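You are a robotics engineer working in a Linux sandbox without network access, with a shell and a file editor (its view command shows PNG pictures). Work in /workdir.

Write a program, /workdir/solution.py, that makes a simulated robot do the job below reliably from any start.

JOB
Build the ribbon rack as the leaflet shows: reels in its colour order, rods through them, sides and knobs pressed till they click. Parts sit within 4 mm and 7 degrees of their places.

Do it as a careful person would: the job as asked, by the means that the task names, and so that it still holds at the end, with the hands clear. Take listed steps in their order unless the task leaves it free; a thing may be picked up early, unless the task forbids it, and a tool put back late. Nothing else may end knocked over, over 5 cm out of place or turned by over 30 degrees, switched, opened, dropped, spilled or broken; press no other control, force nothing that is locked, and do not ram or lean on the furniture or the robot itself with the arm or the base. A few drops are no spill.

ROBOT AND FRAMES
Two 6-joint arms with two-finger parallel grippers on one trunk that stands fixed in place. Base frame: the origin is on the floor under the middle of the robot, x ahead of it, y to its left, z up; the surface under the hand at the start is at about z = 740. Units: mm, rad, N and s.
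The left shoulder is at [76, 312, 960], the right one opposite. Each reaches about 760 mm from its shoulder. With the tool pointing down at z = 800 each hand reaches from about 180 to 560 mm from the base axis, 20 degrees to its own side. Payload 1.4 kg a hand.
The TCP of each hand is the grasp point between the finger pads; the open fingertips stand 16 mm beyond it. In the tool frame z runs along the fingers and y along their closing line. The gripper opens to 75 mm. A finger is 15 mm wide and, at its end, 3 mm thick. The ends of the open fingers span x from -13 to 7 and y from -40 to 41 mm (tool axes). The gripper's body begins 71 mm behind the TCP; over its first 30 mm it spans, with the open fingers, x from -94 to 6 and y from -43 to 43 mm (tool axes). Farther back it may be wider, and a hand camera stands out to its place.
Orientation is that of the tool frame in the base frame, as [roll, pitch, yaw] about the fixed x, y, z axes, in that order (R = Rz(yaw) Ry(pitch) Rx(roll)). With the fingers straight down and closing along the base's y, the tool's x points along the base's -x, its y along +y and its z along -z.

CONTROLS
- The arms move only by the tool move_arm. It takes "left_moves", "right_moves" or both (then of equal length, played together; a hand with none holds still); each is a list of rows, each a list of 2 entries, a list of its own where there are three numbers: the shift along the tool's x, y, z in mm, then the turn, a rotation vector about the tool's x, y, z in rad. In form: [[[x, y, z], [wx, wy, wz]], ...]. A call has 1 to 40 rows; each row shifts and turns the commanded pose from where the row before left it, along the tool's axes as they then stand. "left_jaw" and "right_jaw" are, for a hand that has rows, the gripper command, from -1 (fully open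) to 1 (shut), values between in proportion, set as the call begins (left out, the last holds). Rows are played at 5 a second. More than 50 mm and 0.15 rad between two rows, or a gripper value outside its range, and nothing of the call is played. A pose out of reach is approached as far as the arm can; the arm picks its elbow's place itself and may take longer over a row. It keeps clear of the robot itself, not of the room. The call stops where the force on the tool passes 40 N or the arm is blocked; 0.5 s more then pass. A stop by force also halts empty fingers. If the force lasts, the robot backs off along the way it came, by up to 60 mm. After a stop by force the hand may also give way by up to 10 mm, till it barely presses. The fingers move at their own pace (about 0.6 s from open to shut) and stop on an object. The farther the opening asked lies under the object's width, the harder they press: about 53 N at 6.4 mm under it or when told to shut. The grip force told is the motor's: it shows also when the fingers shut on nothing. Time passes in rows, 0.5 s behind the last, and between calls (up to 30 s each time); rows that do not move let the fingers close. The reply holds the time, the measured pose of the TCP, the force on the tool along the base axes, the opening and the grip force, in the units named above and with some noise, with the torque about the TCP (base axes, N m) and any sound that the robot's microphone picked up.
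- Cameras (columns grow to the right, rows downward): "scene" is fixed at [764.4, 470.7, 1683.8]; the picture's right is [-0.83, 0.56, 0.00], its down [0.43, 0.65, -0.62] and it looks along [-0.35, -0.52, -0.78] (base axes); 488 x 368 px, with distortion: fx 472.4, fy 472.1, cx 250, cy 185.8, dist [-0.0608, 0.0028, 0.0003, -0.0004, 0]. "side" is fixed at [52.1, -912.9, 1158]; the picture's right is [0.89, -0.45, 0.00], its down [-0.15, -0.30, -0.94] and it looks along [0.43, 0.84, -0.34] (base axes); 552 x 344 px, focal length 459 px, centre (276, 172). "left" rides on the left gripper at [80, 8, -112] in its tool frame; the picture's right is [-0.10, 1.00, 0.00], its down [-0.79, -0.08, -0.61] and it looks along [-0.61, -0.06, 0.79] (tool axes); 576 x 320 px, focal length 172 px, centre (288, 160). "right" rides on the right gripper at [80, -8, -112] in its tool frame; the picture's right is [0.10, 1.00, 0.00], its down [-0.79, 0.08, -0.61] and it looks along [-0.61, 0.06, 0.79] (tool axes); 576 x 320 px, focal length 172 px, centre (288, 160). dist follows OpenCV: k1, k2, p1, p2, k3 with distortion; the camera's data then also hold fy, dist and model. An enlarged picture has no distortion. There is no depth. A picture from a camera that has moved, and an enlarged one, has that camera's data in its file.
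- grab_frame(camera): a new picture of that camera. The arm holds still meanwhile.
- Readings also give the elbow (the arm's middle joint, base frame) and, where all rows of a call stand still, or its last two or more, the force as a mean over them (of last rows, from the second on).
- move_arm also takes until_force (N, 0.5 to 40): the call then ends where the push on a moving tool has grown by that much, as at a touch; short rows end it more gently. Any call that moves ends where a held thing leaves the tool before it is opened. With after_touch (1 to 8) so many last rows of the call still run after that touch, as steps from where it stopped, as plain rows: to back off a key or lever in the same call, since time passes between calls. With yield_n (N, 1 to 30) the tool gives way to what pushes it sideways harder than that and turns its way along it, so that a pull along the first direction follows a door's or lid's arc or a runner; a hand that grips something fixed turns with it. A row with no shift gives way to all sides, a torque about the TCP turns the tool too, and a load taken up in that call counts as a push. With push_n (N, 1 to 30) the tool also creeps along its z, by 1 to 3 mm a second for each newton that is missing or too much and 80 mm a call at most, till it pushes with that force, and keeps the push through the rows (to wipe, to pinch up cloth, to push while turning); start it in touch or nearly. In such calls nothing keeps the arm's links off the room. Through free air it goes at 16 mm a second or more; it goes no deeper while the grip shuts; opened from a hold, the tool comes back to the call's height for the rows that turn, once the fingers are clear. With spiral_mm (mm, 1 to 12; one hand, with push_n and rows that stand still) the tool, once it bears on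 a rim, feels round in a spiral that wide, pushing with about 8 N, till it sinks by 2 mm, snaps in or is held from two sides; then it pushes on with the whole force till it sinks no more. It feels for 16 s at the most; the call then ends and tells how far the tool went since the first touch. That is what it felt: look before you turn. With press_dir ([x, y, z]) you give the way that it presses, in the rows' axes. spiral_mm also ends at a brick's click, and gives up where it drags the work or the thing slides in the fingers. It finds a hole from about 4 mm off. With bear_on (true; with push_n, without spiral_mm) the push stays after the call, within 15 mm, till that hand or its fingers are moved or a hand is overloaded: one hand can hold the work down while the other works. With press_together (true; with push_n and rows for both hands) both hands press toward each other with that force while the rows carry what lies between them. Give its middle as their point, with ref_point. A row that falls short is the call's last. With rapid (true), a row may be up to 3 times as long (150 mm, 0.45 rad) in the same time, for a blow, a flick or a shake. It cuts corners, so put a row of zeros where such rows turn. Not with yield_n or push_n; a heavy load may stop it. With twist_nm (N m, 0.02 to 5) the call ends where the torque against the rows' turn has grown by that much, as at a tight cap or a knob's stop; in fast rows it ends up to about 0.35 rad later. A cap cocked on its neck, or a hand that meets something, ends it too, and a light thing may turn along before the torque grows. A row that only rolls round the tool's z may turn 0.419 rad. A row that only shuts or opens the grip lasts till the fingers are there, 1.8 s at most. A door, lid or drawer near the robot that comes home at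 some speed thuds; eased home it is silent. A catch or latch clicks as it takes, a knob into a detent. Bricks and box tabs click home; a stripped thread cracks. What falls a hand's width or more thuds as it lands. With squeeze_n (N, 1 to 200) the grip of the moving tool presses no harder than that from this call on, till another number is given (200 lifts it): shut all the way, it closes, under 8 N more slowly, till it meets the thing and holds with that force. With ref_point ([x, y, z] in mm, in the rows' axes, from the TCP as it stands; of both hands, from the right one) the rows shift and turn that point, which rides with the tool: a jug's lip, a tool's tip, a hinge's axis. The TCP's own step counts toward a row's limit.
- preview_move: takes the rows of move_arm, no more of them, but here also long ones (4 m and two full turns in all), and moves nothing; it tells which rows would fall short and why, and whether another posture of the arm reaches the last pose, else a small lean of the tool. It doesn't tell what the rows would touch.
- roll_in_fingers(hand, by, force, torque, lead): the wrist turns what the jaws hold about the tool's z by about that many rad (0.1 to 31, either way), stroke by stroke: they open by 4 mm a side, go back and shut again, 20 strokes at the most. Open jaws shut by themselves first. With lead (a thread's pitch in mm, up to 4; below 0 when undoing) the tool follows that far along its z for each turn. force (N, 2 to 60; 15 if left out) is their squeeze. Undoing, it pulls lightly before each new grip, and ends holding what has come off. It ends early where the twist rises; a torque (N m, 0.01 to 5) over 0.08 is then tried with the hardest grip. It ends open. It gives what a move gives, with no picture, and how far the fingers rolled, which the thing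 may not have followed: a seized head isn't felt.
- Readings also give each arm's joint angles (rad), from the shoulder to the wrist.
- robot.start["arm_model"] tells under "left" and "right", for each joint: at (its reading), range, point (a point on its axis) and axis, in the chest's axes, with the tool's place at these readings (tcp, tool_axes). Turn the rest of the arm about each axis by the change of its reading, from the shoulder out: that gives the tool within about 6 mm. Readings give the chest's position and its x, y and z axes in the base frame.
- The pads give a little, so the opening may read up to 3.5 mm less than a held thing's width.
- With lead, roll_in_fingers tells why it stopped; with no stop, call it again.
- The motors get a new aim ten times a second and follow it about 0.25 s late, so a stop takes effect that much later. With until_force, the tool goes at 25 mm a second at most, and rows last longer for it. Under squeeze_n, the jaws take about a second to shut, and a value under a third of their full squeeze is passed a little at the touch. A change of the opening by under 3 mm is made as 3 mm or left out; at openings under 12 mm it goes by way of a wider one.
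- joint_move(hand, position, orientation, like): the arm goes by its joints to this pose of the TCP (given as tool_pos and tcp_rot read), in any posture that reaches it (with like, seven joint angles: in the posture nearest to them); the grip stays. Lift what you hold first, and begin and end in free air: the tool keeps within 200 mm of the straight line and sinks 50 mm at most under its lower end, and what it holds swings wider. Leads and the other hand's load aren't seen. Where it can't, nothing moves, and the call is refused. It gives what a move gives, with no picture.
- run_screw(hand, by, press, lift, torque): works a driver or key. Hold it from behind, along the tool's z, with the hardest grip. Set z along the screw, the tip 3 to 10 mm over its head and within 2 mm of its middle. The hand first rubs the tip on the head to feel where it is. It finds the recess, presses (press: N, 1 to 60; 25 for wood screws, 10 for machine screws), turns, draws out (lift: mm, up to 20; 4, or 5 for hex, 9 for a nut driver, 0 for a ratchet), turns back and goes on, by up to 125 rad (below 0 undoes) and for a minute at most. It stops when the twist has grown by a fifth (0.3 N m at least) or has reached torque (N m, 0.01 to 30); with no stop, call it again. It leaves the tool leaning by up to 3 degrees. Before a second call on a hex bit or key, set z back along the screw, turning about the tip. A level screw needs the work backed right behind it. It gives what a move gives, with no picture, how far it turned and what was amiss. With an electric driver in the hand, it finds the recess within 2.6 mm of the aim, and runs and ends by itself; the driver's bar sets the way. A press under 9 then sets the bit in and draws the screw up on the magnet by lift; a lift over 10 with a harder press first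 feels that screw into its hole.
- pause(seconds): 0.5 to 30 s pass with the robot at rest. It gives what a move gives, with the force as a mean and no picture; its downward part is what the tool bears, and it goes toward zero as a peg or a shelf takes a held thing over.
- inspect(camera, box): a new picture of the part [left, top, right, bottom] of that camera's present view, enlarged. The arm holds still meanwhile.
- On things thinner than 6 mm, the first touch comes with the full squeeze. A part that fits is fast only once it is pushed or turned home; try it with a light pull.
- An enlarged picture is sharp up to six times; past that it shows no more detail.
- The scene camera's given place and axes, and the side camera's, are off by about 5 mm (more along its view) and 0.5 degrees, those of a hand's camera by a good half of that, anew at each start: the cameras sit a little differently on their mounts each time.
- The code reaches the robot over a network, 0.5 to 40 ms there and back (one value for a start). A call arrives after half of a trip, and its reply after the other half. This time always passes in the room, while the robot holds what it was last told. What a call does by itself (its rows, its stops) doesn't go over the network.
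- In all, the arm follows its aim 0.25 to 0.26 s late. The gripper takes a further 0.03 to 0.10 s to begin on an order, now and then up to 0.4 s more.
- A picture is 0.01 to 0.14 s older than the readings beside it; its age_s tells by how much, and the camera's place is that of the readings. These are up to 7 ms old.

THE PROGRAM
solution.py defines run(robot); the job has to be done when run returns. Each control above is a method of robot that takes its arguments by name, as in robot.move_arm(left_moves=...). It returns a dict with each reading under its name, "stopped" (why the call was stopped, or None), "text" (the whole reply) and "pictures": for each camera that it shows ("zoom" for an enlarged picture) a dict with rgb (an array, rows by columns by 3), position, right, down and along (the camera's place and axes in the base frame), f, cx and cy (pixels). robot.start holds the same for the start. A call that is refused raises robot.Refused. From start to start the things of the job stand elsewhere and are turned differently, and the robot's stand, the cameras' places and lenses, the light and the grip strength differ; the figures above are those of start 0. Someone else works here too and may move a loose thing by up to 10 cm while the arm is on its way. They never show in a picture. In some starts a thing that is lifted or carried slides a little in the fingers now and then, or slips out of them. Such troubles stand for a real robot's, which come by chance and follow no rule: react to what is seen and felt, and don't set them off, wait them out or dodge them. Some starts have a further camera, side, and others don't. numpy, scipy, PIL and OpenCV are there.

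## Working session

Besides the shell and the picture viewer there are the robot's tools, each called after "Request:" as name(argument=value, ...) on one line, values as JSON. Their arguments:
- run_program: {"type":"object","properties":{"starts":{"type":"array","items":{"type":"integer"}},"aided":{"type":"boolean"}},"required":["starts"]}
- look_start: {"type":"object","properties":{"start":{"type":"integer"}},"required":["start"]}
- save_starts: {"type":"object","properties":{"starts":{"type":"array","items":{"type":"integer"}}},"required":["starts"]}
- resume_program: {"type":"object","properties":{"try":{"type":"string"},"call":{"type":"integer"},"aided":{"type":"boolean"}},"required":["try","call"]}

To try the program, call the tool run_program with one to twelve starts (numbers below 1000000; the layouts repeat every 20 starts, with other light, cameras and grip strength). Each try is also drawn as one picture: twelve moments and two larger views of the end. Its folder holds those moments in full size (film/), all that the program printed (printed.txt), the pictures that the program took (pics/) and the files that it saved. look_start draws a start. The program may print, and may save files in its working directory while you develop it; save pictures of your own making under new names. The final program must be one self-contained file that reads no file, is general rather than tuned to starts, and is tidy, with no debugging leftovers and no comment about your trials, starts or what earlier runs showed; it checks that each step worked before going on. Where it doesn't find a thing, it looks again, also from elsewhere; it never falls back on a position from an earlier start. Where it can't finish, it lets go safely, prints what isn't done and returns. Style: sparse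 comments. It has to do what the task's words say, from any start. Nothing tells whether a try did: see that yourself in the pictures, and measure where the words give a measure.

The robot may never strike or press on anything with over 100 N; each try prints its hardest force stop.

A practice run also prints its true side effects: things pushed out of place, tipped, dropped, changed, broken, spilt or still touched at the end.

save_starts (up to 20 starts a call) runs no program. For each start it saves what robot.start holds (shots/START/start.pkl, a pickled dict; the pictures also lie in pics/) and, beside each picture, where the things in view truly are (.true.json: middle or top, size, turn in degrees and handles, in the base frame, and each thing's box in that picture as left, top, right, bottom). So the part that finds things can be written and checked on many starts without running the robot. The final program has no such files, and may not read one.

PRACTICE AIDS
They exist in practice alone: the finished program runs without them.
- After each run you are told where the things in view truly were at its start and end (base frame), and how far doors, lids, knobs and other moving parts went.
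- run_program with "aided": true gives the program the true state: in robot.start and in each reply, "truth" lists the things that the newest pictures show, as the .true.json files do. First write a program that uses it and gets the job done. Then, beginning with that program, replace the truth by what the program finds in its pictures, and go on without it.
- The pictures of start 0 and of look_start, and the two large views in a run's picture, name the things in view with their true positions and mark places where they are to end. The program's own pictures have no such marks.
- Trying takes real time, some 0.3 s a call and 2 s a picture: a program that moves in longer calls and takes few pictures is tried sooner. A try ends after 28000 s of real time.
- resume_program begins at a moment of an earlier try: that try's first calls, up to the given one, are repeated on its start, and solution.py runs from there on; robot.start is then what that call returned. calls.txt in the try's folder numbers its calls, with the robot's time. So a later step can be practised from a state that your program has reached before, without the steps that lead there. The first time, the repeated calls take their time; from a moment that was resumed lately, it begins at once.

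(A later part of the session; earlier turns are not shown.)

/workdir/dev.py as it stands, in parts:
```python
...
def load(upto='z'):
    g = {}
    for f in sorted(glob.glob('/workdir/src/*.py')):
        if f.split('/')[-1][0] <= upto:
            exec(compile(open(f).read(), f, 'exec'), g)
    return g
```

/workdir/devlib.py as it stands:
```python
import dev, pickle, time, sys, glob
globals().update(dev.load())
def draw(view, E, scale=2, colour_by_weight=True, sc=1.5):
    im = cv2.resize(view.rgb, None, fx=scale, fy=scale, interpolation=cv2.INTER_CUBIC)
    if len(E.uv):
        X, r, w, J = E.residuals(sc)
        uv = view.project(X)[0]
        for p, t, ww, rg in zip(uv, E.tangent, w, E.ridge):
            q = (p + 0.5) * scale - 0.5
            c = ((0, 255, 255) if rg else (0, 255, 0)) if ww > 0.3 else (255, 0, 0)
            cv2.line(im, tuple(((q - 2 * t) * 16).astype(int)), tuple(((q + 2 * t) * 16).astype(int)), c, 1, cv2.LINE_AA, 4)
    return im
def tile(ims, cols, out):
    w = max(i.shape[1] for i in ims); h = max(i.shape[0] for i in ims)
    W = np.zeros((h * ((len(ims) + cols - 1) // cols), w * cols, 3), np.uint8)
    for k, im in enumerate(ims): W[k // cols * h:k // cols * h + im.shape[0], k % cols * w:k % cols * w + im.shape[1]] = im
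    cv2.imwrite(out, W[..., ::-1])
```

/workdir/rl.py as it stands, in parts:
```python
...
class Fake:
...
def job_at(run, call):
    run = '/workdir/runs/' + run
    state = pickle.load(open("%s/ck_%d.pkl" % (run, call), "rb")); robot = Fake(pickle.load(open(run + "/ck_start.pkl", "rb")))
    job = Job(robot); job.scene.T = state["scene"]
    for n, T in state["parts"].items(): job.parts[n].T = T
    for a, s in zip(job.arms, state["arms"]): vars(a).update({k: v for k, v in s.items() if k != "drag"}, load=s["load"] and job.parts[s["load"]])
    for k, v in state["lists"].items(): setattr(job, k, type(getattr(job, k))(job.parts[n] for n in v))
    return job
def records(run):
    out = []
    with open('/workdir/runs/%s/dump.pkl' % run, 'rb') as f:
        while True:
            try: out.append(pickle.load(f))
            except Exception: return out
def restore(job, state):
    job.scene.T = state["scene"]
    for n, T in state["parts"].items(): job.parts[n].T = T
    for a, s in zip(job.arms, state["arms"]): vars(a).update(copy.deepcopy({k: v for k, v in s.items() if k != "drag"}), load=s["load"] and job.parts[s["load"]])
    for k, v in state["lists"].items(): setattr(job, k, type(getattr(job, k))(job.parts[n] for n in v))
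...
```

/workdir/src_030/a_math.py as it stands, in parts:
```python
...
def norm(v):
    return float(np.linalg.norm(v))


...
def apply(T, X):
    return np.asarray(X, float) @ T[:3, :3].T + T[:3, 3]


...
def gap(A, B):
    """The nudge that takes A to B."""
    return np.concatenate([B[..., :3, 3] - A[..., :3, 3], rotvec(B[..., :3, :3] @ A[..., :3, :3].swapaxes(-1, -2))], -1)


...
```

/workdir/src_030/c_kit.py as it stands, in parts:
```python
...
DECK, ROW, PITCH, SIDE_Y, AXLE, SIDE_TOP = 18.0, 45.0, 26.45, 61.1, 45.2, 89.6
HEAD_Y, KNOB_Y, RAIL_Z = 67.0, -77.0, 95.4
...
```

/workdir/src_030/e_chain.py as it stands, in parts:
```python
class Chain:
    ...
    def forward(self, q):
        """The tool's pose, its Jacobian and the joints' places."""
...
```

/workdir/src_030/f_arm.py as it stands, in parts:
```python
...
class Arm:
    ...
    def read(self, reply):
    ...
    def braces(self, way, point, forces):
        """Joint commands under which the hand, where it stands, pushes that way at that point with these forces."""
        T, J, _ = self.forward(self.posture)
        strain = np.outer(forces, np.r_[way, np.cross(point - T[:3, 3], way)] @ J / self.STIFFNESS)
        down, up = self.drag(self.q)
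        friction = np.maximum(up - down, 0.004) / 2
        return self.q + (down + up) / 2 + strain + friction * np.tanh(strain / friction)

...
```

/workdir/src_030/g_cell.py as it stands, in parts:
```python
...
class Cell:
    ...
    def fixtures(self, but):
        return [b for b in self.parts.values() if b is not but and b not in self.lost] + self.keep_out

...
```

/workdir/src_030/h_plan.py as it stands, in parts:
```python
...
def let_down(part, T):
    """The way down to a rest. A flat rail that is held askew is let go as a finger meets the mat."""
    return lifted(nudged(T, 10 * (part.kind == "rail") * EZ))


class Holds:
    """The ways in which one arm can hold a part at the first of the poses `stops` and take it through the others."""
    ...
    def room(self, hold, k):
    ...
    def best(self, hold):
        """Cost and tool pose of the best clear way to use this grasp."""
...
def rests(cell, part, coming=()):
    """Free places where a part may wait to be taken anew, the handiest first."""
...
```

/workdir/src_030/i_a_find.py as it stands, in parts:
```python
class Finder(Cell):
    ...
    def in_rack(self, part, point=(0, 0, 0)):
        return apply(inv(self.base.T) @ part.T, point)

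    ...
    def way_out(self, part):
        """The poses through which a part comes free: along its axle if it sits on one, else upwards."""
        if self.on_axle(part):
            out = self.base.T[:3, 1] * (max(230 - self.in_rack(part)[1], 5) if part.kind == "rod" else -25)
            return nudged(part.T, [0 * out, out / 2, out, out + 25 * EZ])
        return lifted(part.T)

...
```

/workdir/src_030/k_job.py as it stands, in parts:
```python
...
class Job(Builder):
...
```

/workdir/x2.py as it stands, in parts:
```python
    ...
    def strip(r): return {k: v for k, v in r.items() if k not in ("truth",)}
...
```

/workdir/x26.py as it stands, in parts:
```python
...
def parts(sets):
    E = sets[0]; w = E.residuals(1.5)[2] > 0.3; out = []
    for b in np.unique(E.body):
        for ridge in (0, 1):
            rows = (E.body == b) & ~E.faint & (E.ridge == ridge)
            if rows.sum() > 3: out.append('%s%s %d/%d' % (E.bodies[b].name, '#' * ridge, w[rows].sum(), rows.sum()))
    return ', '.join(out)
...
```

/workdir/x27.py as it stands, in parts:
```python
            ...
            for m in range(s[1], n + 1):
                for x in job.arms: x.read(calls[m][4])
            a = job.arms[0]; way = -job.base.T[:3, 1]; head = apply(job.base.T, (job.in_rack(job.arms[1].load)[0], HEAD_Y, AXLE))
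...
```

```bash
cd /workdir && sed -i "s/                for x in job.arms: x.read(calls\[m\]\[4\])/                for x in job.arms: 'left_tool_pos' in calls[m][4] and x.read(calls[m][4])/" x27.py && python3 x27.py 030_start61 030_start63 030_start65 030_start75
```

```text
61 488 q [0.74, 0.54, 2.26, -0.67, 0.91, -0.51] toolz [0.01, -0.86, -0.5] room [2.28, 1.52, 0.79, 0.87, 0.87, 1.55]
    drag [[-6.0, -30.0, -18.0, -25.0, -19.0, -12.0], [10.0, 26.0, 10.0, 18.0, 18.0, 19.0]] aim-q [  9.4  26.1 -19.2 -23.4  11.6  14.6]
     1 aim-q0 [  35.4  -22.9  -43.7 -119.5  -66.8    5.2] q-q0 [ 0.4 -3.8 -5.3  3.8  2.0 -6.9] F [ 0.8  8.0 -1.3] M [0.22, 0.01, 0.04]   t 819.2
     2 aim-q0 [  54.7  -37.0  -63.9 -190.3 -102.7    6.6] q-q0 [-0.3 -3.3  0.4  0.3 -1.9 -1.7] F [-2.1  2.7 -0.8] M [-0.1, -0.02, -0.01] snap BLOCK t 820.8
61 552 q [0.59, 0.72, 1.86, -0.34, 0.78, -0.66] toolz [-0.0, -0.87, -0.5] room [2.43, 1.34, 1.19, 1.2, 0.74, 1.4]
    drag [[-7.0, -37.0, -18.0, -27.0, -18.0, -13.0], [8.0, 27.0, 12.0, 18.0, 18.0, 17.0]] aim-q [  5.8  25.2 -15.2  15.9 -17.8  11.8]
     1 aim-q0 [  43.7  -22.5  -35.4 -107.5  -79.1   -0.1] q-q0 [ 2.7 -2.1 -6.9  0.3  3.5 -5.5] F [-1.1  8.7 -0.7] M [0.21, -0.02, 0.0]   t 937.7
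     2 aim-q0 [  70.1  -34.8  -51.9 -167.7 -124.7   -1.5] q-q0 [-0.4 -2.4 -2.8  5.3  0.5 -5.8] F [-0.8  1.1 -1.0] M [-0.06, -0.09, -0.08]  BLOCK t 939.4
61 585 q [0.59, 0.72, 1.86, -0.34, 0.78, -0.66] toolz [-0.0, -0.86, -0.5] room [2.42, 1.34, 1.19, 1.2, 0.75, 1.4]
    drag [[-4.0, -36.0, -19.0, -28.0, -17.0, -13.0], [10.0, 28.0, 13.0, 19.0, 17.0, 17.0]] aim-q [  5.7  21.6 -15.6  21.6 -19.3  12.9]
     1 aim-q0 [  45.2  -21.6  -36.3 -108.0  -76.4    0.7] q-q0 [ 2.9 -2.7 -6.4  1.3  3.7 -4.0] F [-0.7  9.7 -2.4] M [0.11, -0.05, -0.03]   t 979.6
     2 aim-q0 [  71.6  -34.0  -53.2 -168.1 -121.1   -0.2] q-q0 [ 0.0 -2.8 -1.9  4.9  2.4 -4.0] F [-0.9  2.2 -0.5] M [-0.07, -0.07, -0.06]  BLOCK t 981.2
61 645 q [0.59, 0.72, 1.86, -0.35, 0.77, -0.66] toolz [-0.0, -0.87, -0.49] room [2.43, 1.34, 1.2, 1.19, 0.74, 1.4]
    drag [[-6.0, -36.0, -19.0, -24.0, -19.0, -14.0], [8.0, 28.0, 9.0, 20.0, 17.0, 14.0]] aim-q [  7.2  21.0  -7.7 -21.9 -13.9  13.0]
     1 aim-q0 [  43.1  -21.3  -36.9 -103.7  -78.0    1.7] q-q0 [ 3.4 -3.9 -5.3  1.7  3.2 -1.1] F [ 1.2  8.2 -3.6] M [0.06, -0.06, 0.03]   t 1080.9
     2 aim-q0 [  69.5  -33.6  -53.1 -163.4 -122.0    2.7] q-q0 [-0.2 -3.2 -1.8  5.9  0.5 -1.0] F [-0.9  2.7 -0.5] M [-0.04, -0.06, -0.07]  BLOCK t 1082.5
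63 623 q [0.66, 0.6, 2.19, -0.52, 0.78, -0.5] toolz [0.01, -0.87, -0.5] room [2.36, 1.46, 0.87, 1.01, 0.75, 1.56]
    drag [[-9.0, -32.0, -18.0, -28.0, -20.0, -14.0], [7.0, 24.0, 15.0, 18.0, 19.0, 14.0]] aim-q [  8.7  19.7 -14.9 -28.0  18.6   7.4]
     1 aim-q0 [  35.6  -24.4  -40.5 -114.3  -69.7    1.9] q-q0 [ 1.3 -3.9  0.3 -6.9 -3.3  3.1] F [-1.8 10.6 -3.1] M [0.11, -0.13, 0.04]   t 1021.8
     2 aim-q0 [  56.7  -38.2  -60.1 -179.3 -107.3    3.4] q-q0 [  2.8  -3.5  -0.0 -13.9  -5.0   5.1] F [ 0.0 13.3 -3.7] M [0.26, -0.05, 0.04] snap  t 1022.9
63 685 q [0.53, 0.78, 1.77, -0.16, 0.67, -0.65] toolz [-0.01, -0.86, -0.5] room [2.49, 1.28, 1.29, 1.37, 0.64, 1.41]
    drag [[-8.0, -38.0, -20.0, -28.0, -20.0, -13.0], [9.0, 25.0, 16.0, 18.0, 21.0, 15.0]] aim-q [  7.2  28.1 -18.9   6.7 -21.6   6.6]
     1 aim-q0 [  46.2  -23.2  -33.9 -102.5  -82.6   -0.8] q-q0 [ 3.2 -3.4  0.5 -8.7 -1.9  3.3] F [-1.1  8.9 -1.8] M [0.18, 0.04, 0.1]   t 1133.0
     2 aim-q0 [  74.4  -35.2  -50.7 -158.4 -129.9   -2.0] q-q0 [  5.4  -4.4   0.1 -13.8  -3.3   7.1] F [-2.1 13.9 -4.1] M [0.22, -0.14, 0.07]   t 1134.1
     3 aim-q0 [  97.9  -44.5  -62.8 -204.9 -169.3   -2.9] q-q0 [  8.0  -5.1   0.0 -21.1  -6.8   8.8] F [ 0.1 16.6 -3.4] M [0.35, 0.15, 0.22] snap  t 1135.2
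65 726 q [0.66, 0.61, 2.15, -0.45, 0.8, -0.52] toolz [0.01, -0.87, -0.5] room [2.36, 1.45, 0.91, 1.09, 0.77, 1.54]
    drag [[-8.0, -33.0, -17.0, -31.0, -19.0, -14.0], [8.0, 20.0, 14.0, 19.0, 16.0, 20.0]] aim-q [  8.9  17.6 -14.0 -28.5  14.7  11.3]
     1 aim-q0 [  37.2  -26.3  -39.6 -118.1  -70.9    5.1] q-q0 [ 1.9 -1.7  0.1 -7.0 -4.2  2.1] F [-1.2  9.9 -2.0] M [0.08, -0.16, -0.03]   t 1100.1
     2 aim-q0 [  59.1  -39.8  -58.6 -183.6 -110.2    6.8] q-q0 [  3.6  -2.3  -0.6 -12.2  -7.5   3.5] F [-1.5 16.0 -2.9] M [0.09, -0.17, -0.01] snap  t 1101.2
65 789 q [0.53, 0.81, 1.71, -0.09, 0.7, -0.67] toolz [0.0, -0.87, -0.5] room [2.49, 1.25, 1.34, 1.44, 0.67, 1.39]
    drag [[-7.0, -39.0, -18.0, -28.0, -15.0, -14.0], [8.0, 23.0, 16.0, 20.0, 18.0, 17.0]] aim-q [  7.4  25.1 -14.6 -26.7  10.4  10.3]
     1 aim-q0 [  47.4  -24.4  -31.5 -102.5  -80.9    2.3] q-q0 [ 2.8 -2.6  1.0 -7.6 -5.1  3.7] F [-0.1 10.1 -0.4] M [0.09, -0.14, 0.02]   t 1216.8
     2 aim-q0 [  76.5  -36.1  -47.6 -158.2 -130.0    2.9] q-q0 [  5.4  -3.6   1.4 -11.3  -7.2   3.9] F [-4.4 16.3 -2.8] M [0.07, -0.17, 0.04]   t 1217.9
     3 aim-q0 [ 100.8  -45.2  -59.2 -204.6 -170.9    3.4] q-q0 [  7.0  -4.0   1.5 -16.2  -9.3   6.9] F [-2.7 19.9 -4.3] M [0.16, -0.2, 0.05] snap  t 1219.0
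75 556 q [0.62, 0.68, 1.99, -0.39, 0.8, -0.61] toolz [0.01, -0.87, -0.5] room [2.4, 1.38, 1.06, 1.15, 0.76, 1.45]
    drag [[-9.0, -31.0, -22.0, -29.0, -20.0, -14.0], [6.0, 30.0, 10.0, 18.0, 19.0, 13.0]] aim-q [  7.0  29.6 -14.0 -36.0  19.4   9.8]
     1 aim-q0 [  39.1  -19.5  -41.2 -111.7  -76.8    1.1] q-q0 [ 2.1 -3.0 -1.7 -5.8 -2.7  0.4] F [-4.2 11.8 -0.9] M [0.07, -0.18, 0.05]   t 953.0
     2 aim-q0 [  63.6  -32.7  -59.2 -174.1 -119.5    2.2] q-q0 [ 5.1 -3.6 -4.0 -7.5 -2.6  1.9] F [-0.1 13.5 -4.5] M [0.19, -0.07, -0.01] snap  t 954.1
75 622 q [0.51, 0.9, 1.51, -0.02, 0.71, -0.76] toolz [-0.0, -0.87, -0.5] room [2.51, 1.16, 1.48, 1.52, 0.67, 1.3]
    drag [[-9.0, -37.0, -23.0, -31.0, -20.0, -14.0], [7.0, 34.0, 13.0, 17.0, 20.0, 16.0]] aim-q [  5.1  33.8 -21.3  11.1 -19.3  16.8]
     1 aim-q0 [  48.8  -17.4  -33.8 -101.6  -87.2   -0.7] q-q0 [ 3.8 -3.7 -1.9 -4.9  0.3  1.9] F [-0.2  8.9 -2.1] M [0.12, -0.1, 0.04]   t 1077.7
     2 aim-q0 [  80.3  -28.9  -49.4 -155.1 -137.9   -1.8] q-q0 [  6.9  -3.7  -3.3 -10.1  -1.8   3.9] F [-1.7 14.8 -2.5] M [0.18, -0.11, 0.06] snap  t 1078.8
```

```bash
cd /workdir && cat > x27.py <<'E'
from rl import *
for run in sys.argv[1:]:
    recs = records(run); calls = {r[1]: r for r in recs if r[0] == 'call'}
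    log = open('/workdir/runs/%s/log.txt' % run).read().split('\n')
    states = [r for r in recs if r[0] == 'state']
    job = Job(Fake(pickle.load(open('/workdir/runs/%s/ck_start.pkl' % run, 'rb'))))
    for i, l in enumerate(log):
        if l.strip().endswith(' press'):
            n = int(l.split()[0][1:]); s = [r for r in states if r[1] <= n][-1]; restore(job, s[5])
            if not job.arms[1].load or job.arms[1].load.kind != 'knob': continue
            for m in range(s[1], n + 1):
                for x in job.arms: 'left_tool_pos' in calls[m][4] and x.read(calls[m][4])
            a = job.arms[0]; way = -job.base.T[:3, 1]; head = apply(job.base.T, (job.in_rack(job.arms[1].load)[0], HEAD_Y, AXLE))
            br = a.braces(way, head, (8, 14, 19, 23, 27, 30)); out = []
            for k in range(1, 7):
                r = calls[n + k]
                if r[2] != 'move_arm': break
                T0 = a.read_pose; a.read(r[4]); t = r[4]['text']; e = gap(a.read_pose, a.chain.forward(br[k - 1])[0])
                out += ['| e%.0f %.2f' % (norm(e[:3]), norm(e[3:])), gap(T0, a.read_pose)[:3], 'snap' * ('snap' in t) + 'BLOCK' * ('blocked' in t)]
                if 'snap' in t: break
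            print(run[-2:], n, 'op%.1f' % a.opening, *out)
            if run.endswith('61') and n > 600: break
E
python3 x27.py $(ls runs | grep ^030_) | sed 's/  */ /g; s/\[ /[/g'; python3 - <<'E'
import sys; sys.path.insert(0,'/workdir')
from rl import *
c={r[1]:r for r in records('030_start61') if r[0]=='call'}
print(c[554][4]['text']); print({k:v for k,v in c[554][4].items() if k not in ('text','truth')})
E
```

```text
60 647 op20.3 | e56 0.20 [-0.0 -1.6 2.0] | e86 0.30 [-0.0 -1.2 1.2] snap
60 716 op20.3 | e55 0.19 [-0.0 -2.2 2.0] | e84 0.29 [-0.4 -1.9 1.5] snap
61 488 op20.5 | e57 0.20 [1.9 -1.2 2.5] | e91 0.32 [-1.8 1.0 -1.2] snapBLOCK
61 552 op20.5 | e55 0.19 [1.8 -2.2 3.1] | e89 0.31 [-0.9 2.1 -1.8] BLOCK
61 585 op20.5 | e55 0.19 [1.6 -2.1 2.9] | e90 0.31 [-0.8 2.0 -1.9] BLOCK
61 645 op20.5 | e54 0.19 [0.9 -2.3 3.2] | e88 0.31 [-0.6 2.3 -2.0] BLOCK
63 623 op20.4 | e52 0.20 [0.1 -1.5 2.7] | e81 0.30 [0.2 -1.3 0.9] snap
63 685 op20.4 | e52 0.19 [-0.0 -2.3 2.6] | e80 0.30 [-0.2 -1.4 1.4] | e102 0.38 [-0.2 -1.8 1.4] snap
65 726 op20.5 | e55 0.20 [-0.2 -1.5 2.0] | e84 0.31 [-0.3 -1.7 1.4] snap
65 789 op20.1 | e53 0.19 [-0.5 -2.2 2.2] | e82 0.29 [-0.7 -1.5 1.0] | e106 0.38 [-0.3 -1.1 0.9] snap
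68 559 op20.4 | e53 0.19 [-0.7 -2.0 1.6] | e81 0.29 [-0.5 -1.4 1.0] | e104 0.38 [-0.1 -0.9 1.0] snap
68 623 op20.4 | e54 0.18 [-0.8 -2.2 2.0] | e85 0.29 [-0.5 -1.7 1.1] snap
70 490 op20.3 | e63 0.21 [-0.1 -1.7 2.5] | e97 0.33 [-0.2 -1.3 1.0] snap
70 554 op20.3 | e60 0.20 [-0.3 -1.9 2.2] | e92 0.31 [-0.4 -1.3 1.2] | e118 0.40 [-0.2 -1.2 1.1] snap
75 556 op20.4 | e54 0.19 [0.4 -2.1 2.9] | e83 0.30 [0.0 -1.7 1.2] snap
75 622 op20.4 | e54 0.19 [0.4 -2.5 3.1] | e84 0.30 [-0.3 -2.3 1.2] snap
76 524 op20.7 | e56 0.20 [-0.1 -1.6 2.2] | e86 0.31 [0.2 -1.3 0.9] | e109 0.39 [-0.2 -1.0 0.9] snap
76 586 op20.3 | e56 0.19 [0.1 -2.0 2.0] | e86 0.29 [-0.5 -1.4 1.1] | e108 0.38 [-0.4 -1.8 1.2] snap
78 624 op20.4 | e41 0.17 [-0.2 -1.7 1.7] | e63 0.27 [0.1 -0.9 1.0] snap
78 691 op20.4 | e42 0.17 [-0.5 -1.9 1.7] | e66 0.26 [-0.3 -1.7 1.0] snap
79 584 op20.2 | e49 0.18 [0.2 -1.9 2.3] | e75 0.28 [-0.0 -1.2 0.8] snap
79 655 op20.2 | e50 0.17 [0.1 -2.5 2.1] | e78 0.27 [-0.4 -2.4 1.3] snap
t: 939.4
left_tool_pos: [433.8, -71.3, 825.9]
left_tcp_rot: [2.85, 1.094, 1.307]
left_wrist_force: [-0.8, 1.1, -1.0]
left_moment: [-0.06, -0.09, -0.08]
left_opening: 20.5
left_grip_force: 54.0
left_joint angles: [0.592, 0.716, 0.0, 1.861, -0.33, 0.777, -0.667]
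left_elbow: [219.8, 191.7, 1159.0]
right_tool_pos: [440.9, -228.6, 808.7]
right_tcp_rot: [3.091, 0.818, -1.626]
right_wrist_force: [-0.1, -0.2, 0.1]
right_moment: [0.08, 0.04, 0.01]
right_opening: 20.2
right_grip_force: 53.9
right_joint angles: [-0.052, 0.656, 0.0, 1.749, 0.808, 0.754, -1.62]
right_elbow: [241.0, -308.9, 1169.0]
left joints allow a turn about the tool's z of: [1.396, -2.793]
right joints allow a turn about the tool's z of: [3.84, -0.349]
chest position: [-0.1, 0.0, 960.0]
chest axes: [[1.0, 0.0, 0.0], [0.0, 1.0, 0.0], [0.0, 0.0, 1.0]]
stops so far: 2
stopped in row 3 (left hand): the arm was blocked; the commanded pose is now the measured one
{'stopped': 'stopped in row 3 (left hand): the arm was blocked; the commanded pose is now the measured one', 't': 939.4, 'left_tool_pos': [433.8, -71.3, 825.9], 'left_tcp_rot': [2.85, 1.094, 1.307], 'left_wrist_force': [-0.8, 1.1, -1.0], 'left_moment': [-0.06, -0.09, -0.08], 'left_opening': 20.5, 'left_grip_force': 54.0, 'left_joint angles': [0.592, 0.716, 0.0, 1.861, -0.33, 0.777, -0.667], 'left_elbow': [219.8, 191.7, 1159.0], 'right_tool_pos': [440.9, -228.6, 808.7], 'right_tcp_rot': [3.091, 0.818, -1.626], 'right_wrist_force': [-0.1, -0.2, 0.1], 'right_moment': [0.08, 0.04, 0.01], 'right_opening': 20.2, 'right_grip_force': 53.9, 'right_joint angles': [-0.052, 0.656, 0.0, 1.749, 0.808, 0.754, -1.62], 'right_elbow': [241.0, -308.9, 1169.0], "left joints allow a turn about the tool's z of": [1.396, -2.793], "right joints allow a turn about the tool's z of": [3.84, -0.349], 'chest position': [-0.1, 0.0, 960.0], 'chest axes': [[1.0, 0.0, 0.0], [0.0, 1.0, 0.0], [0.0, 0.0, 1.0]], 'stops so far': 2, 'stopped in row 3 (left hand)': 'the arm was blocked; the commanded pose is now the measured one'}
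```

```bash
cd /workdir && grep -n "SNAG\|TRUTH\|found\|CHECKPOINT before\|left the tool" runs/030_start72/log.txt | cut -c1-200 | head -20; ls runs/030_start72/ck_*; cat mkck.py; cat t21.py
```

```text
97:    #105 move_arm stopped in row 7 (left hand): the held thing left the tool; the commanded pose is now the measured one
98:    SNAG a move was cut short: stopped in row 7 (left hand): the held thing left the tool; the commanded pose is now the measured one
99:CHECKPOINT before recover call 106
102:  TRUTH teal reel off by [ 10.8  75.8 -91.2] at [ 56.5 133.0  10.0] yaw -88.0 tilt 0
106:  found p32 ag 0.01 [ 56.0 133.0  10.7] [-89.8   0.2] [ 0.5  0.0 -0.7]
107:  SNAG there is no way to take the teal reel
108:CHECKPOINT before recover call 121
111:  TRUTH teal reel off by [ 0.5  0.0 -0.7] at [ 56.5 133.0  10.0] yaw -88.0 tilt 0
112:  SNAG there is no way to take the teal reel
113:CHECKPOINT before recover call 125
116:  SNAG there is no way to take the teal reel
117:CHECKPOINT before recover call 129
120:  SNAG there is no way to take the teal reel
121:CHECKPOINT before recover call 133
124:  SNAG there is no way to take the teal reel
125:CHECKPOINT before recover call 137
128:  SNAG there is no way to take the teal reel
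129:CHECKPOINT before recover call 141
132:  SNAG there is no way to take the teal reel
133:CHECKPOINT before recover call 145
runs/030_start72/ck_106.pkl
runs/030_start72/ck_121.pkl
runs/030_start72/ck_125.pkl
runs/030_start72/ck_129.pkl
runs/030_start72/ck_133.pkl
runs/030_start72/ck_137.pkl
runs/030_start72/ck_141.pkl
runs/030_start72/ck_145.pkl
runs/030_start72/ck_23.pkl
runs/030_start72/ck_45.pkl
runs/030_start72/ck_67.pkl
runs/030_start72/ck_89.pkl
runs/030_start72/ck_start.pkl
from rl import *
run, call = sys.argv[1], int(sys.argv[2])
st = [r for r in records(run) if r[0] == 'state' and r[1] <= call]
r = [s for s in st if s[1] == st[-1][1]][0]
pickle.dump(r[5], open('/workdir/runs/%s/ck_%d.pkl' % (run, r[1]), 'wb')); print(r[1:5])
from devlib import *
import multiprocessing as mp
np.set_printoptions(suppress=True, linewidth=200, precision=2, floatmode='fixed')
class R: pass
def one(s):
    r=R(); r.start=pickle.load(open(f'shots/{s}/start.pkl','rb')); c=Job(r); P=c.parts
    out=[]; t=time.time(); rail=P['rail']; coming=[]
    for part, place in c.places.items():
        if part is not rail:
            coming.append(copy.copy(part)); coming[-1].T = c.base.T @ place
    def show(k): return '>(%d,%d,%d)>'%(*k.rest[:2,3],np.degrees(np.arctan2(k.rest[1,0],k.rest[0,0]))) if k.rest is not None else ''
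    try:
        k=plan_carry(c,rail,c.base.T@way_in(rail,c.places[rail]),c.arms,coming); out.append('pre:%s%.0f%s'%(k.arm.name[0],k.cost,show(k)))
        if k.rest is not None: rail.T=k.rest
    except Snag: out.append('pre:NONE')
    for p,T in c.places.items():
        o=p.name.replace(' reel','').replace('left ','l').replace('right ','r')+':'
        for _ in range(3):
            try: k=plan_carry(c,p,c.base.T@way_in(p,T),c.arms[1:] if p.kind=='knob' else c.arms)
            except Snag: o+='NONE'; break
            o+=k.arm.name[0]+'%.0f'%k.cost+show(k)
            if k.rest is None: break
            p.T=k.rest
        p.T=c.base.T@T; out.append(o)
    return '%d %s %.0fs '%(s,c.kit[:2,3].round(),time.time()-t)+' '.join(out)
with mp.Pool(4) as pool:
    for o in pool.imap(one,[int(a) for a in sys.argv[1:]]): print(o,flush=True)
```

```bash
cd /workdir && cat > x28.py <<'E'
from rl import *
job = job_at('030_start72', 125); part = job.parts['teal reel']; print(job.kit[:3, 3], part.T)
print([(b.name, b.at) for b in job.parts.values() if norm(b.at - part.at) < 150])
for arm in job.arms:
    H = Holds(arm, part, job.way_out(part), job.fixtures(part))
    for j in range(len(H.cost)):
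        ks = np.flatnonzero(np.isfinite(H.cost[j]))
        if len(ks):
            rooms = [H.room(j, k) for k in ks]; k = ks[np.argmax(rooms)]
            print(arm.name, j, len(ks), 'best', H.best(j)[0], 'maxroom %.1f' % max(rooms), H.tools[j, k][:3, 2].round(2).tolist(), 'cost %.1f' % H.cost[j, k])
print([T[:3, 3] for T in rests(job, part)])
E
python3 x28.py; sed -n 1,121p src/b_shapes.py
```

```text
[ 411.2 -140.5  748.6] [[ -1.0   0.0  -0.0  56.0]
 [ -0.0  -0.0   1.0 133.0]
 [  0.0   1.0   0.0  10.7]
 [  0.0   0.0   0.0   1.0]]
[('mat', array([0.0, 0.0, 0.0])), ('base', array([ 0.1, -0.5,  0.0])), ('blue reel', array([45.1, 12.6, 45.2])), ('teal reel', array([ 56.0, 133.0,  10.7])), ('yellow reel', array([115.0, 235.0,  27.0])), ('orange reel', array([-45.0, 165.0,  27.0])), ('left knob', array([ 35.0, 200.0,  10.8]))]
left 0 18 best inf maxroom -3.2 [0.65, -0.05, -0.76] cost 1.4
left 1 18 best inf maxroom -2.9 [0.74, -0.06, -0.67] cost 1.9
left 2 17 best inf maxroom -2.5 [0.81, -0.07, -0.58] cost 2.5
left 12 6 best inf maxroom -14.1 [0.74, 0.35, -0.58] cost 2.7
left 13 6 best inf maxroom -14.2 [0.67, 0.32, -0.67] cost 2.0
left 14 7 best inf maxroom -4.3 [-0.38, -0.54, -0.75] cost 6.3
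left 15 18 best 2.7109103099164913 maxroom 5.4 [0.55, -0.05, -0.83] cost 2.0
left 16 17 best 3.8608688788416576 maxroom 4.7 [0.75, -0.06, -0.66] cost 3.0
left 17 6 best inf maxroom -12.1 [0.68, 0.32, -0.66] cost 3.0
left 18 7 best inf maxroom -1.3 [-0.24, -0.51, -0.83] cost 2.1
right 0 18 best inf maxroom -3.2 [0.65, -0.05, -0.76] cost 1.4
right 1 17 best inf maxroom -2.9 [0.74, -0.06, -0.67] cost 1.9
right 2 17 best inf maxroom -2.5 [0.81, -0.07, -0.58] cost 2.5
right 12 6 best inf maxroom -14.1 [0.74, -0.34, -0.58] cost 3.4
right 13 6 best inf maxroom -14.2 [0.67, -0.31, -0.67] cost 2.6
right 14 6 best inf maxroom -4.4 [0.59, -0.27, -0.76] cost 2.1
right 15 19 best 2.7109103099164913 maxroom 5.4 [0.55, -0.05, -0.83] cost 2.0
right 16 17 best 3.8608688788416576 maxroom 4.7 [0.75, -0.06, -0.66] cost 3.0
right 17 6 best inf maxroom -12.0 [0.68, -0.32, -0.66] cost 3.4
right 18 6 best inf maxroom -1.8 [0.5, -0.23, -0.83] cost 2.5
[array([-45.0, 235.0,  27.0]), array([115.0, 165.0,  27.0]), array([ -45.0, -165.0,   27.0]), array([ 115.0, -235.0,   27.0])]
class Solid:
    """A convex piece: a box, a cylinder along one axis, or the hull of some points."""

    def __init__(self, lo, hi, colour, axis=None, points=None, edges=True):
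        self.lo, self.hi = np.array(lo, float), np.array(hi, float)
        self.mid, self.half = (self.lo + self.hi) / 2, (self.hi - self.lo) / 2
        self.colour, self.axis, self.edges = np.array(colour, float), axis, edges
        self.reach = norm(self.half)
        corners = np.array(list(itertools.product((-1, 1), repeat=3))) * self.half + self.mid
        if axis is not None:
            ring = self._ring(np.arange(24) * np.pi / 12)
            tip = np.eye(3)[axis]
            self.normals = np.vstack([tip, -tip, ring])
            self.offsets = self.normals @ self.mid + np.linalg.norm(self.normals * self.half, axis=1)
            self.points = np.vstack([self.mid + (ring[::2] + s * tip) * self.half for s in (-1, 1)])
            return
        self.points = corners if points is None else np.array(points, float)
        planes = np.unique(ConvexHull(self.points).equations.round(6), axis=0)
        self.normals, self.offsets = planes[:, :3], -planes[:, 3]
        on = np.abs(self.points @ self.normals.T - self.offsets) < 1e-3
        self.lines = [(self.points[i], self.points[j]) for i, j in itertools.combinations(range(len(on)), 2)
                      if (on[i] & on[j]).sum() >= 2]

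    def _ring(self, a):
        ring = np.zeros((len(a), 3))
        ring[:, (self.axis + 1) % 3], ring[:, (self.axis + 2) % 3] = np.cos(a), np.sin(a)
        return ring

    def outline(self, eye, step):
        """Points and tangents along the edges, with a cylinder's limbs as seen from eye."""
        out, lines = [], []
        if self.axis is None:
            lines = self.lines
        else:
            tip, r = np.eye(3)[self.axis], self.half[(self.axis + 1) % 3]
            n = max(12, int(2 * np.pi * r / step))
            a = (np.arange(n) + 0.5) * 2 * np.pi / n
            for s in (-1, 1):
                out.append((self.mid + (self._ring(a) + s * tip) * self.half, self._ring(a + np.pi / 2)))
            e = eye - self.mid
            u, v = e[(self.axis + 1) % 3], e[(self.axis + 2) % 3]
            if np.hypot(u, v) > r:
                limbs = self._ring(np.arctan2(v, u) + np.array([-1, 1]) * np.arccos(r / np.hypot(u, v)))
                lines = [(self.mid + (w - tip) * self.half, self.mid + (w + tip) * self.half) for w in limbs]
        for a, b in lines:
            length = norm(b - a)
            if length > 0.6 * step:
                n = max(1, int(length / step))
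                out.append((a + np.outer((np.arange(n) + 0.5) / n, b - a), np.tile((b - a) / length, (n, 1))))
        if not out:
            return np.zeros((0, 3)), np.zeros((0, 3))
        return np.vstack([o[0] for o in out]), np.vstack([o[1] for o in out])

    def skin(self):
        """Points along the edges, for telling what comes near what."""
        if self.reach > 400:
            return np.zeros((0, 3))
        return np.vstack([self.outline(self.mid + 1e3 * w, 2 + self.reach / 10)[0] for w in
                          ([EZ] if self.axis is None else np.delete(np.eye(3), self.axis, 0))])

    def distance(self, X):
        return (X @ self.normals.T - self.offsets).max(-1)


def box(x, y, z, colour, **kw):
    return Solid(*zip(sorted(x), sorted(y), sorted(z)), colour, **kw)


def cylinder(axis, span, radius, colour, at=(0, 0, 0), **kw):
    lo, hi = np.array(at, float) - radius, np.array(at, float) + radius
    lo[axis], hi[axis] = sorted(span)
    return Solid(lo, hi, colour, axis=axis, **kw)


def hull(points, colour, **kw):
    return Solid(np.min(points, 0), np.max(points, 0), colour, points=points, **kw)


class Body:
    def __init__(self, name, solids, T, kind=None):
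        self.name, self.solids, self.T, self.kind = name, solids, T, kind or name
        self.lo, self.hi = np.array([s.lo for s in solids]), np.array([s.hi for s in solids])
        self.skin = np.vstack([s.skin() for s in solids])
        self.middle = (self.lo.min(0) + self.hi.max(0)) / 2
        self.reach = norm(self.hi.max(0) - self.middle)

    @property
    def at(self):
        return self.T[:3, 3]

    @property
    def centre(self):
        return apply(self.T, self.middle)

    def surface(self, count=130):
        """Points spread evenly over the surface, measured from the middle, with their normals and colours."""
        X = RANDOM.uniform(self.lo.min(0) - 1, self.hi.max(0) + 1, (20000, 3))
        depths = [X @ s.normals.T - s.offsets for s in self.solids]
        outside = np.array([d.max(1) for d in depths])
        rows = np.flatnonzero(np.abs(outside.min(0)) < 0.5)[:count]
        owners = outside.argmin(0)[rows]
        normals = [self.solids[k].normals[depths[k][i].argmax()] for i, k in zip(rows, owners)]
        return X[rows] - self.middle, np.array(normals), np.array([self.solids[k].colour for k in owners])

    def distance(self, X, limit):
        """Roughly the least distance of the points from the body, if it is under the limit."""
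        X = (X - self.at) @ self.T[:3, :3]
        if len(X):
            for i in np.flatnonzero(((X.min(0) < self.hi + limit) & (X.max(0) > self.lo - limit)).all(1)):
                limit = min(limit, self.solids[i].distance(X).min())
        return limit


def clearance(these, those, limit=20):
    for a in these:
        skin = apply(a.T, a.skin)
        for b in those:
            if norm(a.centre - b.centre) < a.reach + b.reach + limit:
                limit = b.distance(skin, limit)
                limit = a.distance(apply(b.T, b.skin), limit)
    return limit
```

```bash
cd /workdir && cat >> x28.py <<'E'
for T in rests(job, part):
  for arm in job.arms:
    H = Holds(arm, part, let_down(part, T), job.fixtures(part))
    for j in (15, 16, 17, 18):
        ks = np.flatnonzero(np.isfinite(H.cost[j]))
        if len(ks):
            rooms = [H.room(j, k) for k in ks]; k = ks[np.argmax(rooms)]
            print(T[:2, 3], arm.name, j, len(ks), 'best %.1f' % H.best(j)[0], 'maxroom %.1f' % max(rooms), H.tools[j, k][:3, 2].round(2).tolist(), 'cost %.1f' % H.cost[j, k])
print(job.arms[0].chain.range)
E
python3 x28.py | tail -42
```

```text
left 17 6 best inf maxroom -12.1 [0.68, 0.32, -0.66] cost 3.0
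left 18 7 best inf maxroom -1.3 [-0.24, -0.51, -0.83] cost 2.1
right 0 18 best inf maxroom -3.2 [0.65, -0.05, -0.76] cost 1.4
right 1 17 best inf maxroom -2.9 [0.74, -0.06, -0.67] cost 1.9
right 2 17 best inf maxroom -2.5 [0.81, -0.07, -0.58] cost 2.5
right 12 6 best inf maxroom -14.1 [0.74, -0.34, -0.58] cost 3.4
right 13 6 best inf maxroom -14.2 [0.67, -0.31, -0.67] cost 2.6
right 14 6 best inf maxroom -4.4 [0.59, -0.27, -0.76] cost 2.1
right 15 19 best 2.7109103099164913 maxroom 5.4 [0.55, -0.05, -0.83] cost 2.0
right 16 17 best 3.8608688788416576 maxroom 4.7 [0.75, -0.06, -0.66] cost 3.0
right 17 6 best inf maxroom -12.0 [0.68, -0.32, -0.66] cost 3.4
right 18 6 best inf maxroom -1.8 [0.5, -0.23, -0.83] cost 2.5
[array([-45.0, 235.0,  27.0]), array([115.0, 165.0,  27.0]), array([ -45.0, -165.0,   27.0]), array([ 115.0, -235.0,   27.0])]
[-45.0 235.0] left 15 5 best inf maxroom -8.6 [0.0, -0.83, -0.56] cost 3.7
[-45.0 235.0] left 16 12 best inf maxroom -2.4 [0.26, 0.66, -0.71] cost 3.8
[-45.0 235.0] left 17 9 best inf maxroom -1.9 [0.49, -0.66, -0.58] cost 6.1
[-45.0 235.0] left 18 5 best inf maxroom -8.2 [0.19, -0.83, -0.53] cost 4.6
[-45.0 235.0] right 17 9 best 2.9 maxroom 8.0 [0.0, 0.66, -0.75] cost 2.4
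[-45.0 235.0] right 18 5 best inf maxroom -10.6 [0.0, 0.83, -0.56] cost 3.7
[115.0 165.0] left 15 5 best inf maxroom -8.6 [0.0, -0.83, -0.56] cost 4.3
[115.0 165.0] left 16 7 best inf maxroom -2.4 [-0.26, -0.66, -0.71] cost 5.1
[115.0 165.0] left 17 6 best 2.9 maxroom 8.0 [-0.0, -0.66, -0.75] cost 2.4
[115.0 165.0] left 18 5 best inf maxroom -7.0 [0.19, -0.83, -0.53] cost 4.6
[115.0 165.0] right 15 1 best inf maxroom -14.5 [0.19, 0.83, -0.53] cost 6.2
[115.0 165.0] right 16 6 best inf maxroom -4.8 [-0.13, 0.66, -0.74] cost 4.9
[115.0 165.0] right 17 5 best 3.3 maxroom 8.0 [0.0, 0.66, -0.75] cost 2.9
[115.0 165.0] right 18 4 best inf maxroom -5.8 [0.19, 0.83, -0.53] cost 4.6
[ -45.0 -165.0] left 17 3 best 7.7 maxroom 3.0 [0.26, -0.66, -0.71] cost 6.3
[ -45.0 -165.0] left 18 4 best inf maxroom -16.5 [0.19, -0.83, -0.53] cost 4.6
[ -45.0 -165.0] right 15 9 best inf maxroom -8.6 [0.0, -0.83, -0.56] cost 3.7
[ -45.0 -165.0] right 16 14 best inf maxroom -2.4 [-0.26, 0.66, -0.71] cost 3.7
[ -45.0 -165.0] right 17 10 best 3.0 maxroom 8.0 [0.0, 0.66, -0.75] cost 3.8
[ 115.0 -235.0] right 15 3 best inf maxroom -8.6 [0.0, -0.83, -0.56] cost 3.9
[ 115.0 -235.0] right 16 8 best inf maxroom -2.4 [0.26, -0.66, -0.71] cost 3.4
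[ 115.0 -235.0] right 17 5 best 2.9 maxroom 8.0 [-0.0, -0.66, -0.75] cost 2.4
[ 115.0 -235.0] right 18 3 best 6.3 maxroom 1.6 [0.1, -0.83, -0.55] cost 3.9
[[-2.6  3.0]
 [-1.5  2.1]
 [ 0.0  3.1]
 [-1.5  1.5]
 [ 0.0  3.1]
 [-2.1  2.1]]
```

```bash
cd /workdir && for d in runs/02[4-9]_* runs/030_*; do if grep -q "left the tool\|slipped out" $d/log.txt 2>/dev/null; then echo "== $d $(tail -1 $d/printed.txt | cut -c1-80)"; grep -n -A9 "move_arm.*left the tool\|SNAG.*slipped out" $d/log.txt | grep "left the tool\|TRUTH\|found\|FOUND\|slipped" | grep -v "SNAG a move" | sed 's/  */ /g; s/; the commanded.*//' | cut -c1-150 | head -8; fi; done; ls runs | grep -c "^02[4-9]\|^030"
```

```text
== runs/025_start33 Not in the rack: right rod, right knob, left knob, rail.
846: SNAG the right rod has slipped out
851-END took 3906 cpu 316 {'joint_move': 53, 'move_arm': 2894, 'inspect': 466, 'grab_frame': 101, 'pause': 66} 1414.2 1089 ['the right side does not g
== runs/025_start39 Not in the rack: right rod, right knob, left knob, rail.
550: #567 move_arm stopped in row 7 (left hand): the held thing left the tool
555- TRUTH base off by [ 40.2 245.2 79.0] at [ 36.5 247.0 92.0] yaw 125.0 tilt 174
556- TRUTH red reel off by [ 68.0 147.8 10.8] at [ 22.5 189.0 56.0] yaw -150.0 tilt 89
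557- TRUTH blue reel off by [ 34.8 246.7 5.7] at [ 79.5 262.0 51.0] yaw 4.0 tilt 93
558- TRUTH purple reel off by [ 19.6 295.2 6.7] at [ 64.5 284.0 52.0] yaw 19.0 tilt 87
559- TRUTH green reel off by [ 4.5 291.2 -18.2] at [-40.5 253.0 27.0] yaw -144.0 tilt 93
643:END took 2591 cpu 242 {'joint_move': 24, 'move_arm': 1877, 'inspect': 291, 'grab_frame': 121, 'pause': 24} 1158.4 722 ['the right rod sticks', 'th
== runs/030_start61 Not in the rack: left knob, rail.
1150: #964 move_arm heard: thud|stops so far: 10|stopped in row 29 (left hand): the held thing left the tool
1189:END took 3171 cpu 228 {'joint_move': 71, 'move_arm': 2603, 'inspect': 127, 'grab_frame': 74, 'pause': 28} 1656.0 978 ['the left knob does not cli
== runs/030_start65 The rack is built.
147: #156 move_arm stopped in row 9 (right hand): the held thing left the tool
152- TRUTH orange reel off by [ -1.7 3.9 -49.4] at [-45.5 170.0 28.0] yaw 0.0 tilt 90
156- found p47 ag 0.01 [-46.7 170.6 28.5] [0.6 0.2] [ 1.2 -0.6 -0.5]
699:END took 2571 cpu 208 {'joint_move': 20, 'move_arm': 2028, 'inspect': 163, 'grab_frame': 79, 'pause': 25} 1303.8 835 ['a move was cut short: stopp
== runs/030_start72 Not in the rack: teal reel, red reel, orange reel, yellow reel, green reel, left
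97: #105 move_arm stopped in row 7 (left hand): the held thing left the tool
102- TRUTH teal reel off by [ 10.8 75.8 -91.2] at [ 56.5 133.0 10.0] yaw -88.0 tilt 0
106- found p32 ag 0.01 [ 56.0 133.0 10.7] [-89.8 0.2] [ 0.5 0.0 -0.7]
138:END took 454 cpu 127 {'joint_move': 11, 'move_arm': 189, 'inspect': 11, 'grab_frame': 17, 'pause': 54} 309.8 149 ['a move was cut short: stopped i
41
```

```bash
cd /workdir && sed -n 415,450p runs/030_start78/log.txt | grep -v "stops so far" | sed 's/  */ /g' | cut -c1-200; cat src/d_vision4.py
```

```text
 #474 look l p142 ag 0.77 d0.2 b0.76 | 0.45 [44.8 96.7 45.0] r [0.4 0.3] slip -0.0 tip [ 45.2 -51.3 44.1]
 glide x1 miss [-0.5 -0.7 -0.6] [ 0.1 0.3 -0.0]
 #477 look l p143 ag 0.75 d0.1 b0.73 | 0.59 [44.6 87.0 45.3] r [0.2 0.1] slip 0.0 tip [ 44.7 -61.0 44.9]
 glide x1 miss [-0.2 5.0 -1.6] [0.4 0.3 0.3]
 #480 look l p144 ag 0.75 d0.8 b0.67 | 0.48 [45.7 69.9 44.0] r [0.5 0.5] slip -0.0 tip [ 46.7 -78.1 42.8]
 glide x1 miss [ 0.2 -1.5 -0.4] [-0.4 0.2 -0.2]
CHECKPOINT left rod call 482
#482 t757 install right rod
 #483 t757 pick right rod left cost 15.6 w22 z[-0.0 -0.8 -0.6] rest [-90.0 279.5]
 #486 look l p145 ag 0.77 d3.7 b0.60 | 0.83 [ -30.8 -304.9 19.0] r [ -0.0 -89.6]
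 glide x1 miss [ 0.7 0.9 -1.2] [ 0.4 -0.0 0.4]
 #488 look l p146 ag 0.63 d1.1 b0.60 | 0.29 [ -29.5 -307.0 19.0] r [ -0.0 -87.1]
 settle x4 miss [ 2.0 -0.8 3.9] [-0.2 -0.2 0.2]
 glide x1 miss [ 2.1 -1.3 23.4] [-0.4 0.3 0.6]
 settle x3 miss [ -2.9 -16.0 22.0] [-4.5 -1.1 -1.2]
 jaws l 0.0
 SNAG the grip on the rod missed
CHECKPOINT before recover call 497
#497 t789 recover
 glide x1 miss [-0.5 0.8 -6.9] [ 0.2 0.1 -0.1]
#502 t795 install right rod
 missing p147 ag 0.71 {'right rod': np.float64(0.12)}
 missing p148 ag 0.71 {'right rod': np.float64(0.12)}
 #506 t805 find right rod
 refit 0.21 [ 30.5 -305.5 16.3] [ -3.6 -85.9] 3 views
 refit 0.74 [ 27.1 -311.8 14.4] [ 7.1 78.3] 3 views
 found p149 ag 0.00 [ 27.1 -311.8 14.4] [ 7.1 78.3] None
 #515 t805 pick right rod left cost 13.9 w22 z[ 0.2 -0.6 -0.7] rest [-90.0 279.5]
 #519 look l p150 ag 0.72 d1.1 b0.60 | 0.70 [ -37.2 -301.1 22.6] r [ 6.9 78.3]
 glide x1 miss [-1.9 0.4 -1.8] [ 0.5 0.3 -0.3]
 #521 look l p151 ag 0.73 d1.0 b0.60 | 0.77 [ -36.7 -300.1 22.6] r [ 6.6 77.3]
 glide x1 miss [ 0.2 0.6 -3.7] [ 0.4 0.1 -0.0]
 settle x1 miss [-0.2 -0.5 0.8] [-0.2 0.1 -0.2]
 jaws l 20.4
 #525 look l p152 ag 0.76 d0.4 b0.60 | 0.78 [ -35.7 -299.7 22.4] r [ 6.8 77.2] slip -0.2 tip [ 108.6 -327.7 4.9]
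 glide x1 miss [ 0.9 0.8 -1.7] [ 0.0 0.2 -0.2]
FACES = np.concatenate([turn(EX, [0, 90, 180, 270]), turn(EY, [90, 270])])


def ground(X):
    on_mat = (X[..., 0] > MAT_X[0]) & (X[..., 0] < MAT_X[1]) & (np.abs(X[..., 1]) < MAT_Y[1])
    return np.where(on_mat, 0.0, -10.0)


class Clues:
    """For each colour, how much better it explains the pixels of a view than the known bodies do, from -1 to 1."""

    def __init__(self, view, bodies, colours, step=2):
        self.view, self.step = view, step
        seen = view.tone[::step, ::step]
        pixels = lattice(range(seen.shape[0]), range(seen.shape[1]))[:, ::-1] * step
        depth, which, drawn = cast(bodies, view.eye.T[:3, 3], view.rays(pixels))
        self.depth, which, drawn = (a.reshape(seen.shape[:2] + a.shape[1:]) for a in (depth, which, tone(drawn)))
        bare = which == 0 if (which == 0).mean() > 0.05 else which <= 1
        light = np.median((seen - drawn)[bare], 0) if bare.any() else 0

        def unlike(expected, darker):
            d = (seen - expected) @ HUE
            d[..., 0] -= np.clip(d[..., 0], -darker, 0.15)
            return np.linalg.norm(d, axis=-1)

        known = np.min([unlike(np.roll(d, shift, (0, 1)) + light, 0.2) for d in (drawn, cv2.blur(drawn, (3, 3)))
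                        for shift in lattice((-1, 0, 1), (-1, 0, 1))], 0)
        self.maps = np.array([np.clip((np.minimum(known, 0.6) - unlike(tone(c) + light, 0.45)) / 0.3, -1, 1) for c in colours])

    def blurred(self, pixels):
        other = copy.copy(self)
        other.maps = np.array([cv2.GaussianBlur(m, (0, 0), pixels / self.step) for m in self.maps])
        return other

    def at(self, X, colour):
        """The clue at each point; none where that is out of sight."""
        uv, z = self.view.project(X)
        shown = self.view.inside(uv, self.step) & (z > 30)
        u, v = np.moveaxis(np.rint(uv / self.step).astype(int) * shown[..., None], -1, 0)
        return self.maps[colour, v, u] * (shown & (z < self.depth[v, u] + 12))


def likely_spots(views, others, part, count):
    """Where on the table the views show the part's colour unexplained."""
    colour = part.solids[2 if part.kind == "reel" else 0].colour
    spots = lattice(range(MAT_X[0] - 70, MAT_X[1] + 130, 7), range(-620, 621, 7), range(2, 110, 14))
    scores = -spots[:, 2] / 400 - np.linalg.norm(spots - part.centre, axis=1) / 1500
    for view in views:
        size = view.f / norm(view.eye.T[:3, 3])
        clue = Clues(view, others, [colour], 1).blurred(4 * size).at(spots, 0)
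        scores = scores + np.maximum(clue, 0.4 * clue)
    return spots[peaks(scores, spots, 20 + part.reach / 2, count)]


def likely_poses(views, others, part, spot, count):
    """Poses near the spot in which the part covers the most of what looks like it, found by random search."""
    points, normals, colours = part.surface()
    colours, shade = np.unique(colours, axis=0, return_inverse=True)
    clues = [Clues(view, others, colours) for view in views]
    best = (pose(spot) @ turn(EZ, np.arange(0, 360, 60))[:, None] @ FACES).reshape(-1, 4, 4)
    for scale in 0.8 ** np.arange(13):
        steps = RANDOM.normal(size=(len(best), 100, 6)) * RANDOM.uniform(0, scale, (len(best), 100, 1))
        shifts = steps[..., :3] * (8 + 0.6 * points.max(0)) @ best[:, :3, :3].swapaxes(-1, -2)
        trials = nudged(best[:, None], np.concatenate([shifts, steps[..., 3:] * (0.25, 0.25, 0.45)], -1))
        R = trials[..., :3, :3].swapaxes(-1, -2)
        X = points @ R + trials[..., None, :3, 3]
        air = X[..., 2].min(-1) - ground(trials[..., :3, 3])
        trials[..., 2, 3] -= np.minimum(air, 0)
        X[..., 2] -= np.minimum(air, 0)[..., None]
        scores = -0.0004 * np.clip(air, 0, 40)
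        for clue in clues:
            eye = clue.view.eye.T[:3, 3]
            facing = np.maximum(normals @ R @ unit(eye - spot), 0)
            blur = (0.8 + 7 * scale) * clue.view.f / norm(eye - spot)
            scores = scores + (facing * clue.blurred(blur).at(X, shade.ravel())).mean(-1)
        best = trials[np.arange(len(best)), scores.argmax(1)]
    shapes = np.concatenate([best[:, :3, 3], 25 * best[:, :3, 1], 25 * np.abs(best[:, :3, 2]) * (part.kind in ("side", "rail"))], 1)
    return best[peaks(scores.max(1), shapes, 8, count)] @ pose(-part.middle)


def refit(views, bodies, part, starts, information, riders=()):
    """Fit the part's edges from each of these poses, leave it in the best, and tell how well the views bear that out."""
    found = []
    for T in starts:
        move([part, *riders], T @ inv(part.T))
        sets, _ = fit(views, bodies, [part, *riders], {part: information}, WIDE, dict.fromkeys(riders, part))
        found.append((agreement(sets), part.T))
    score, T = max(found, key=lambda f: f[0])
    move([part, *riders], T @ inv(part.T))
    return score


def move(bodies, T):
    for body in bodies:
        body.T = T @ body.T
```

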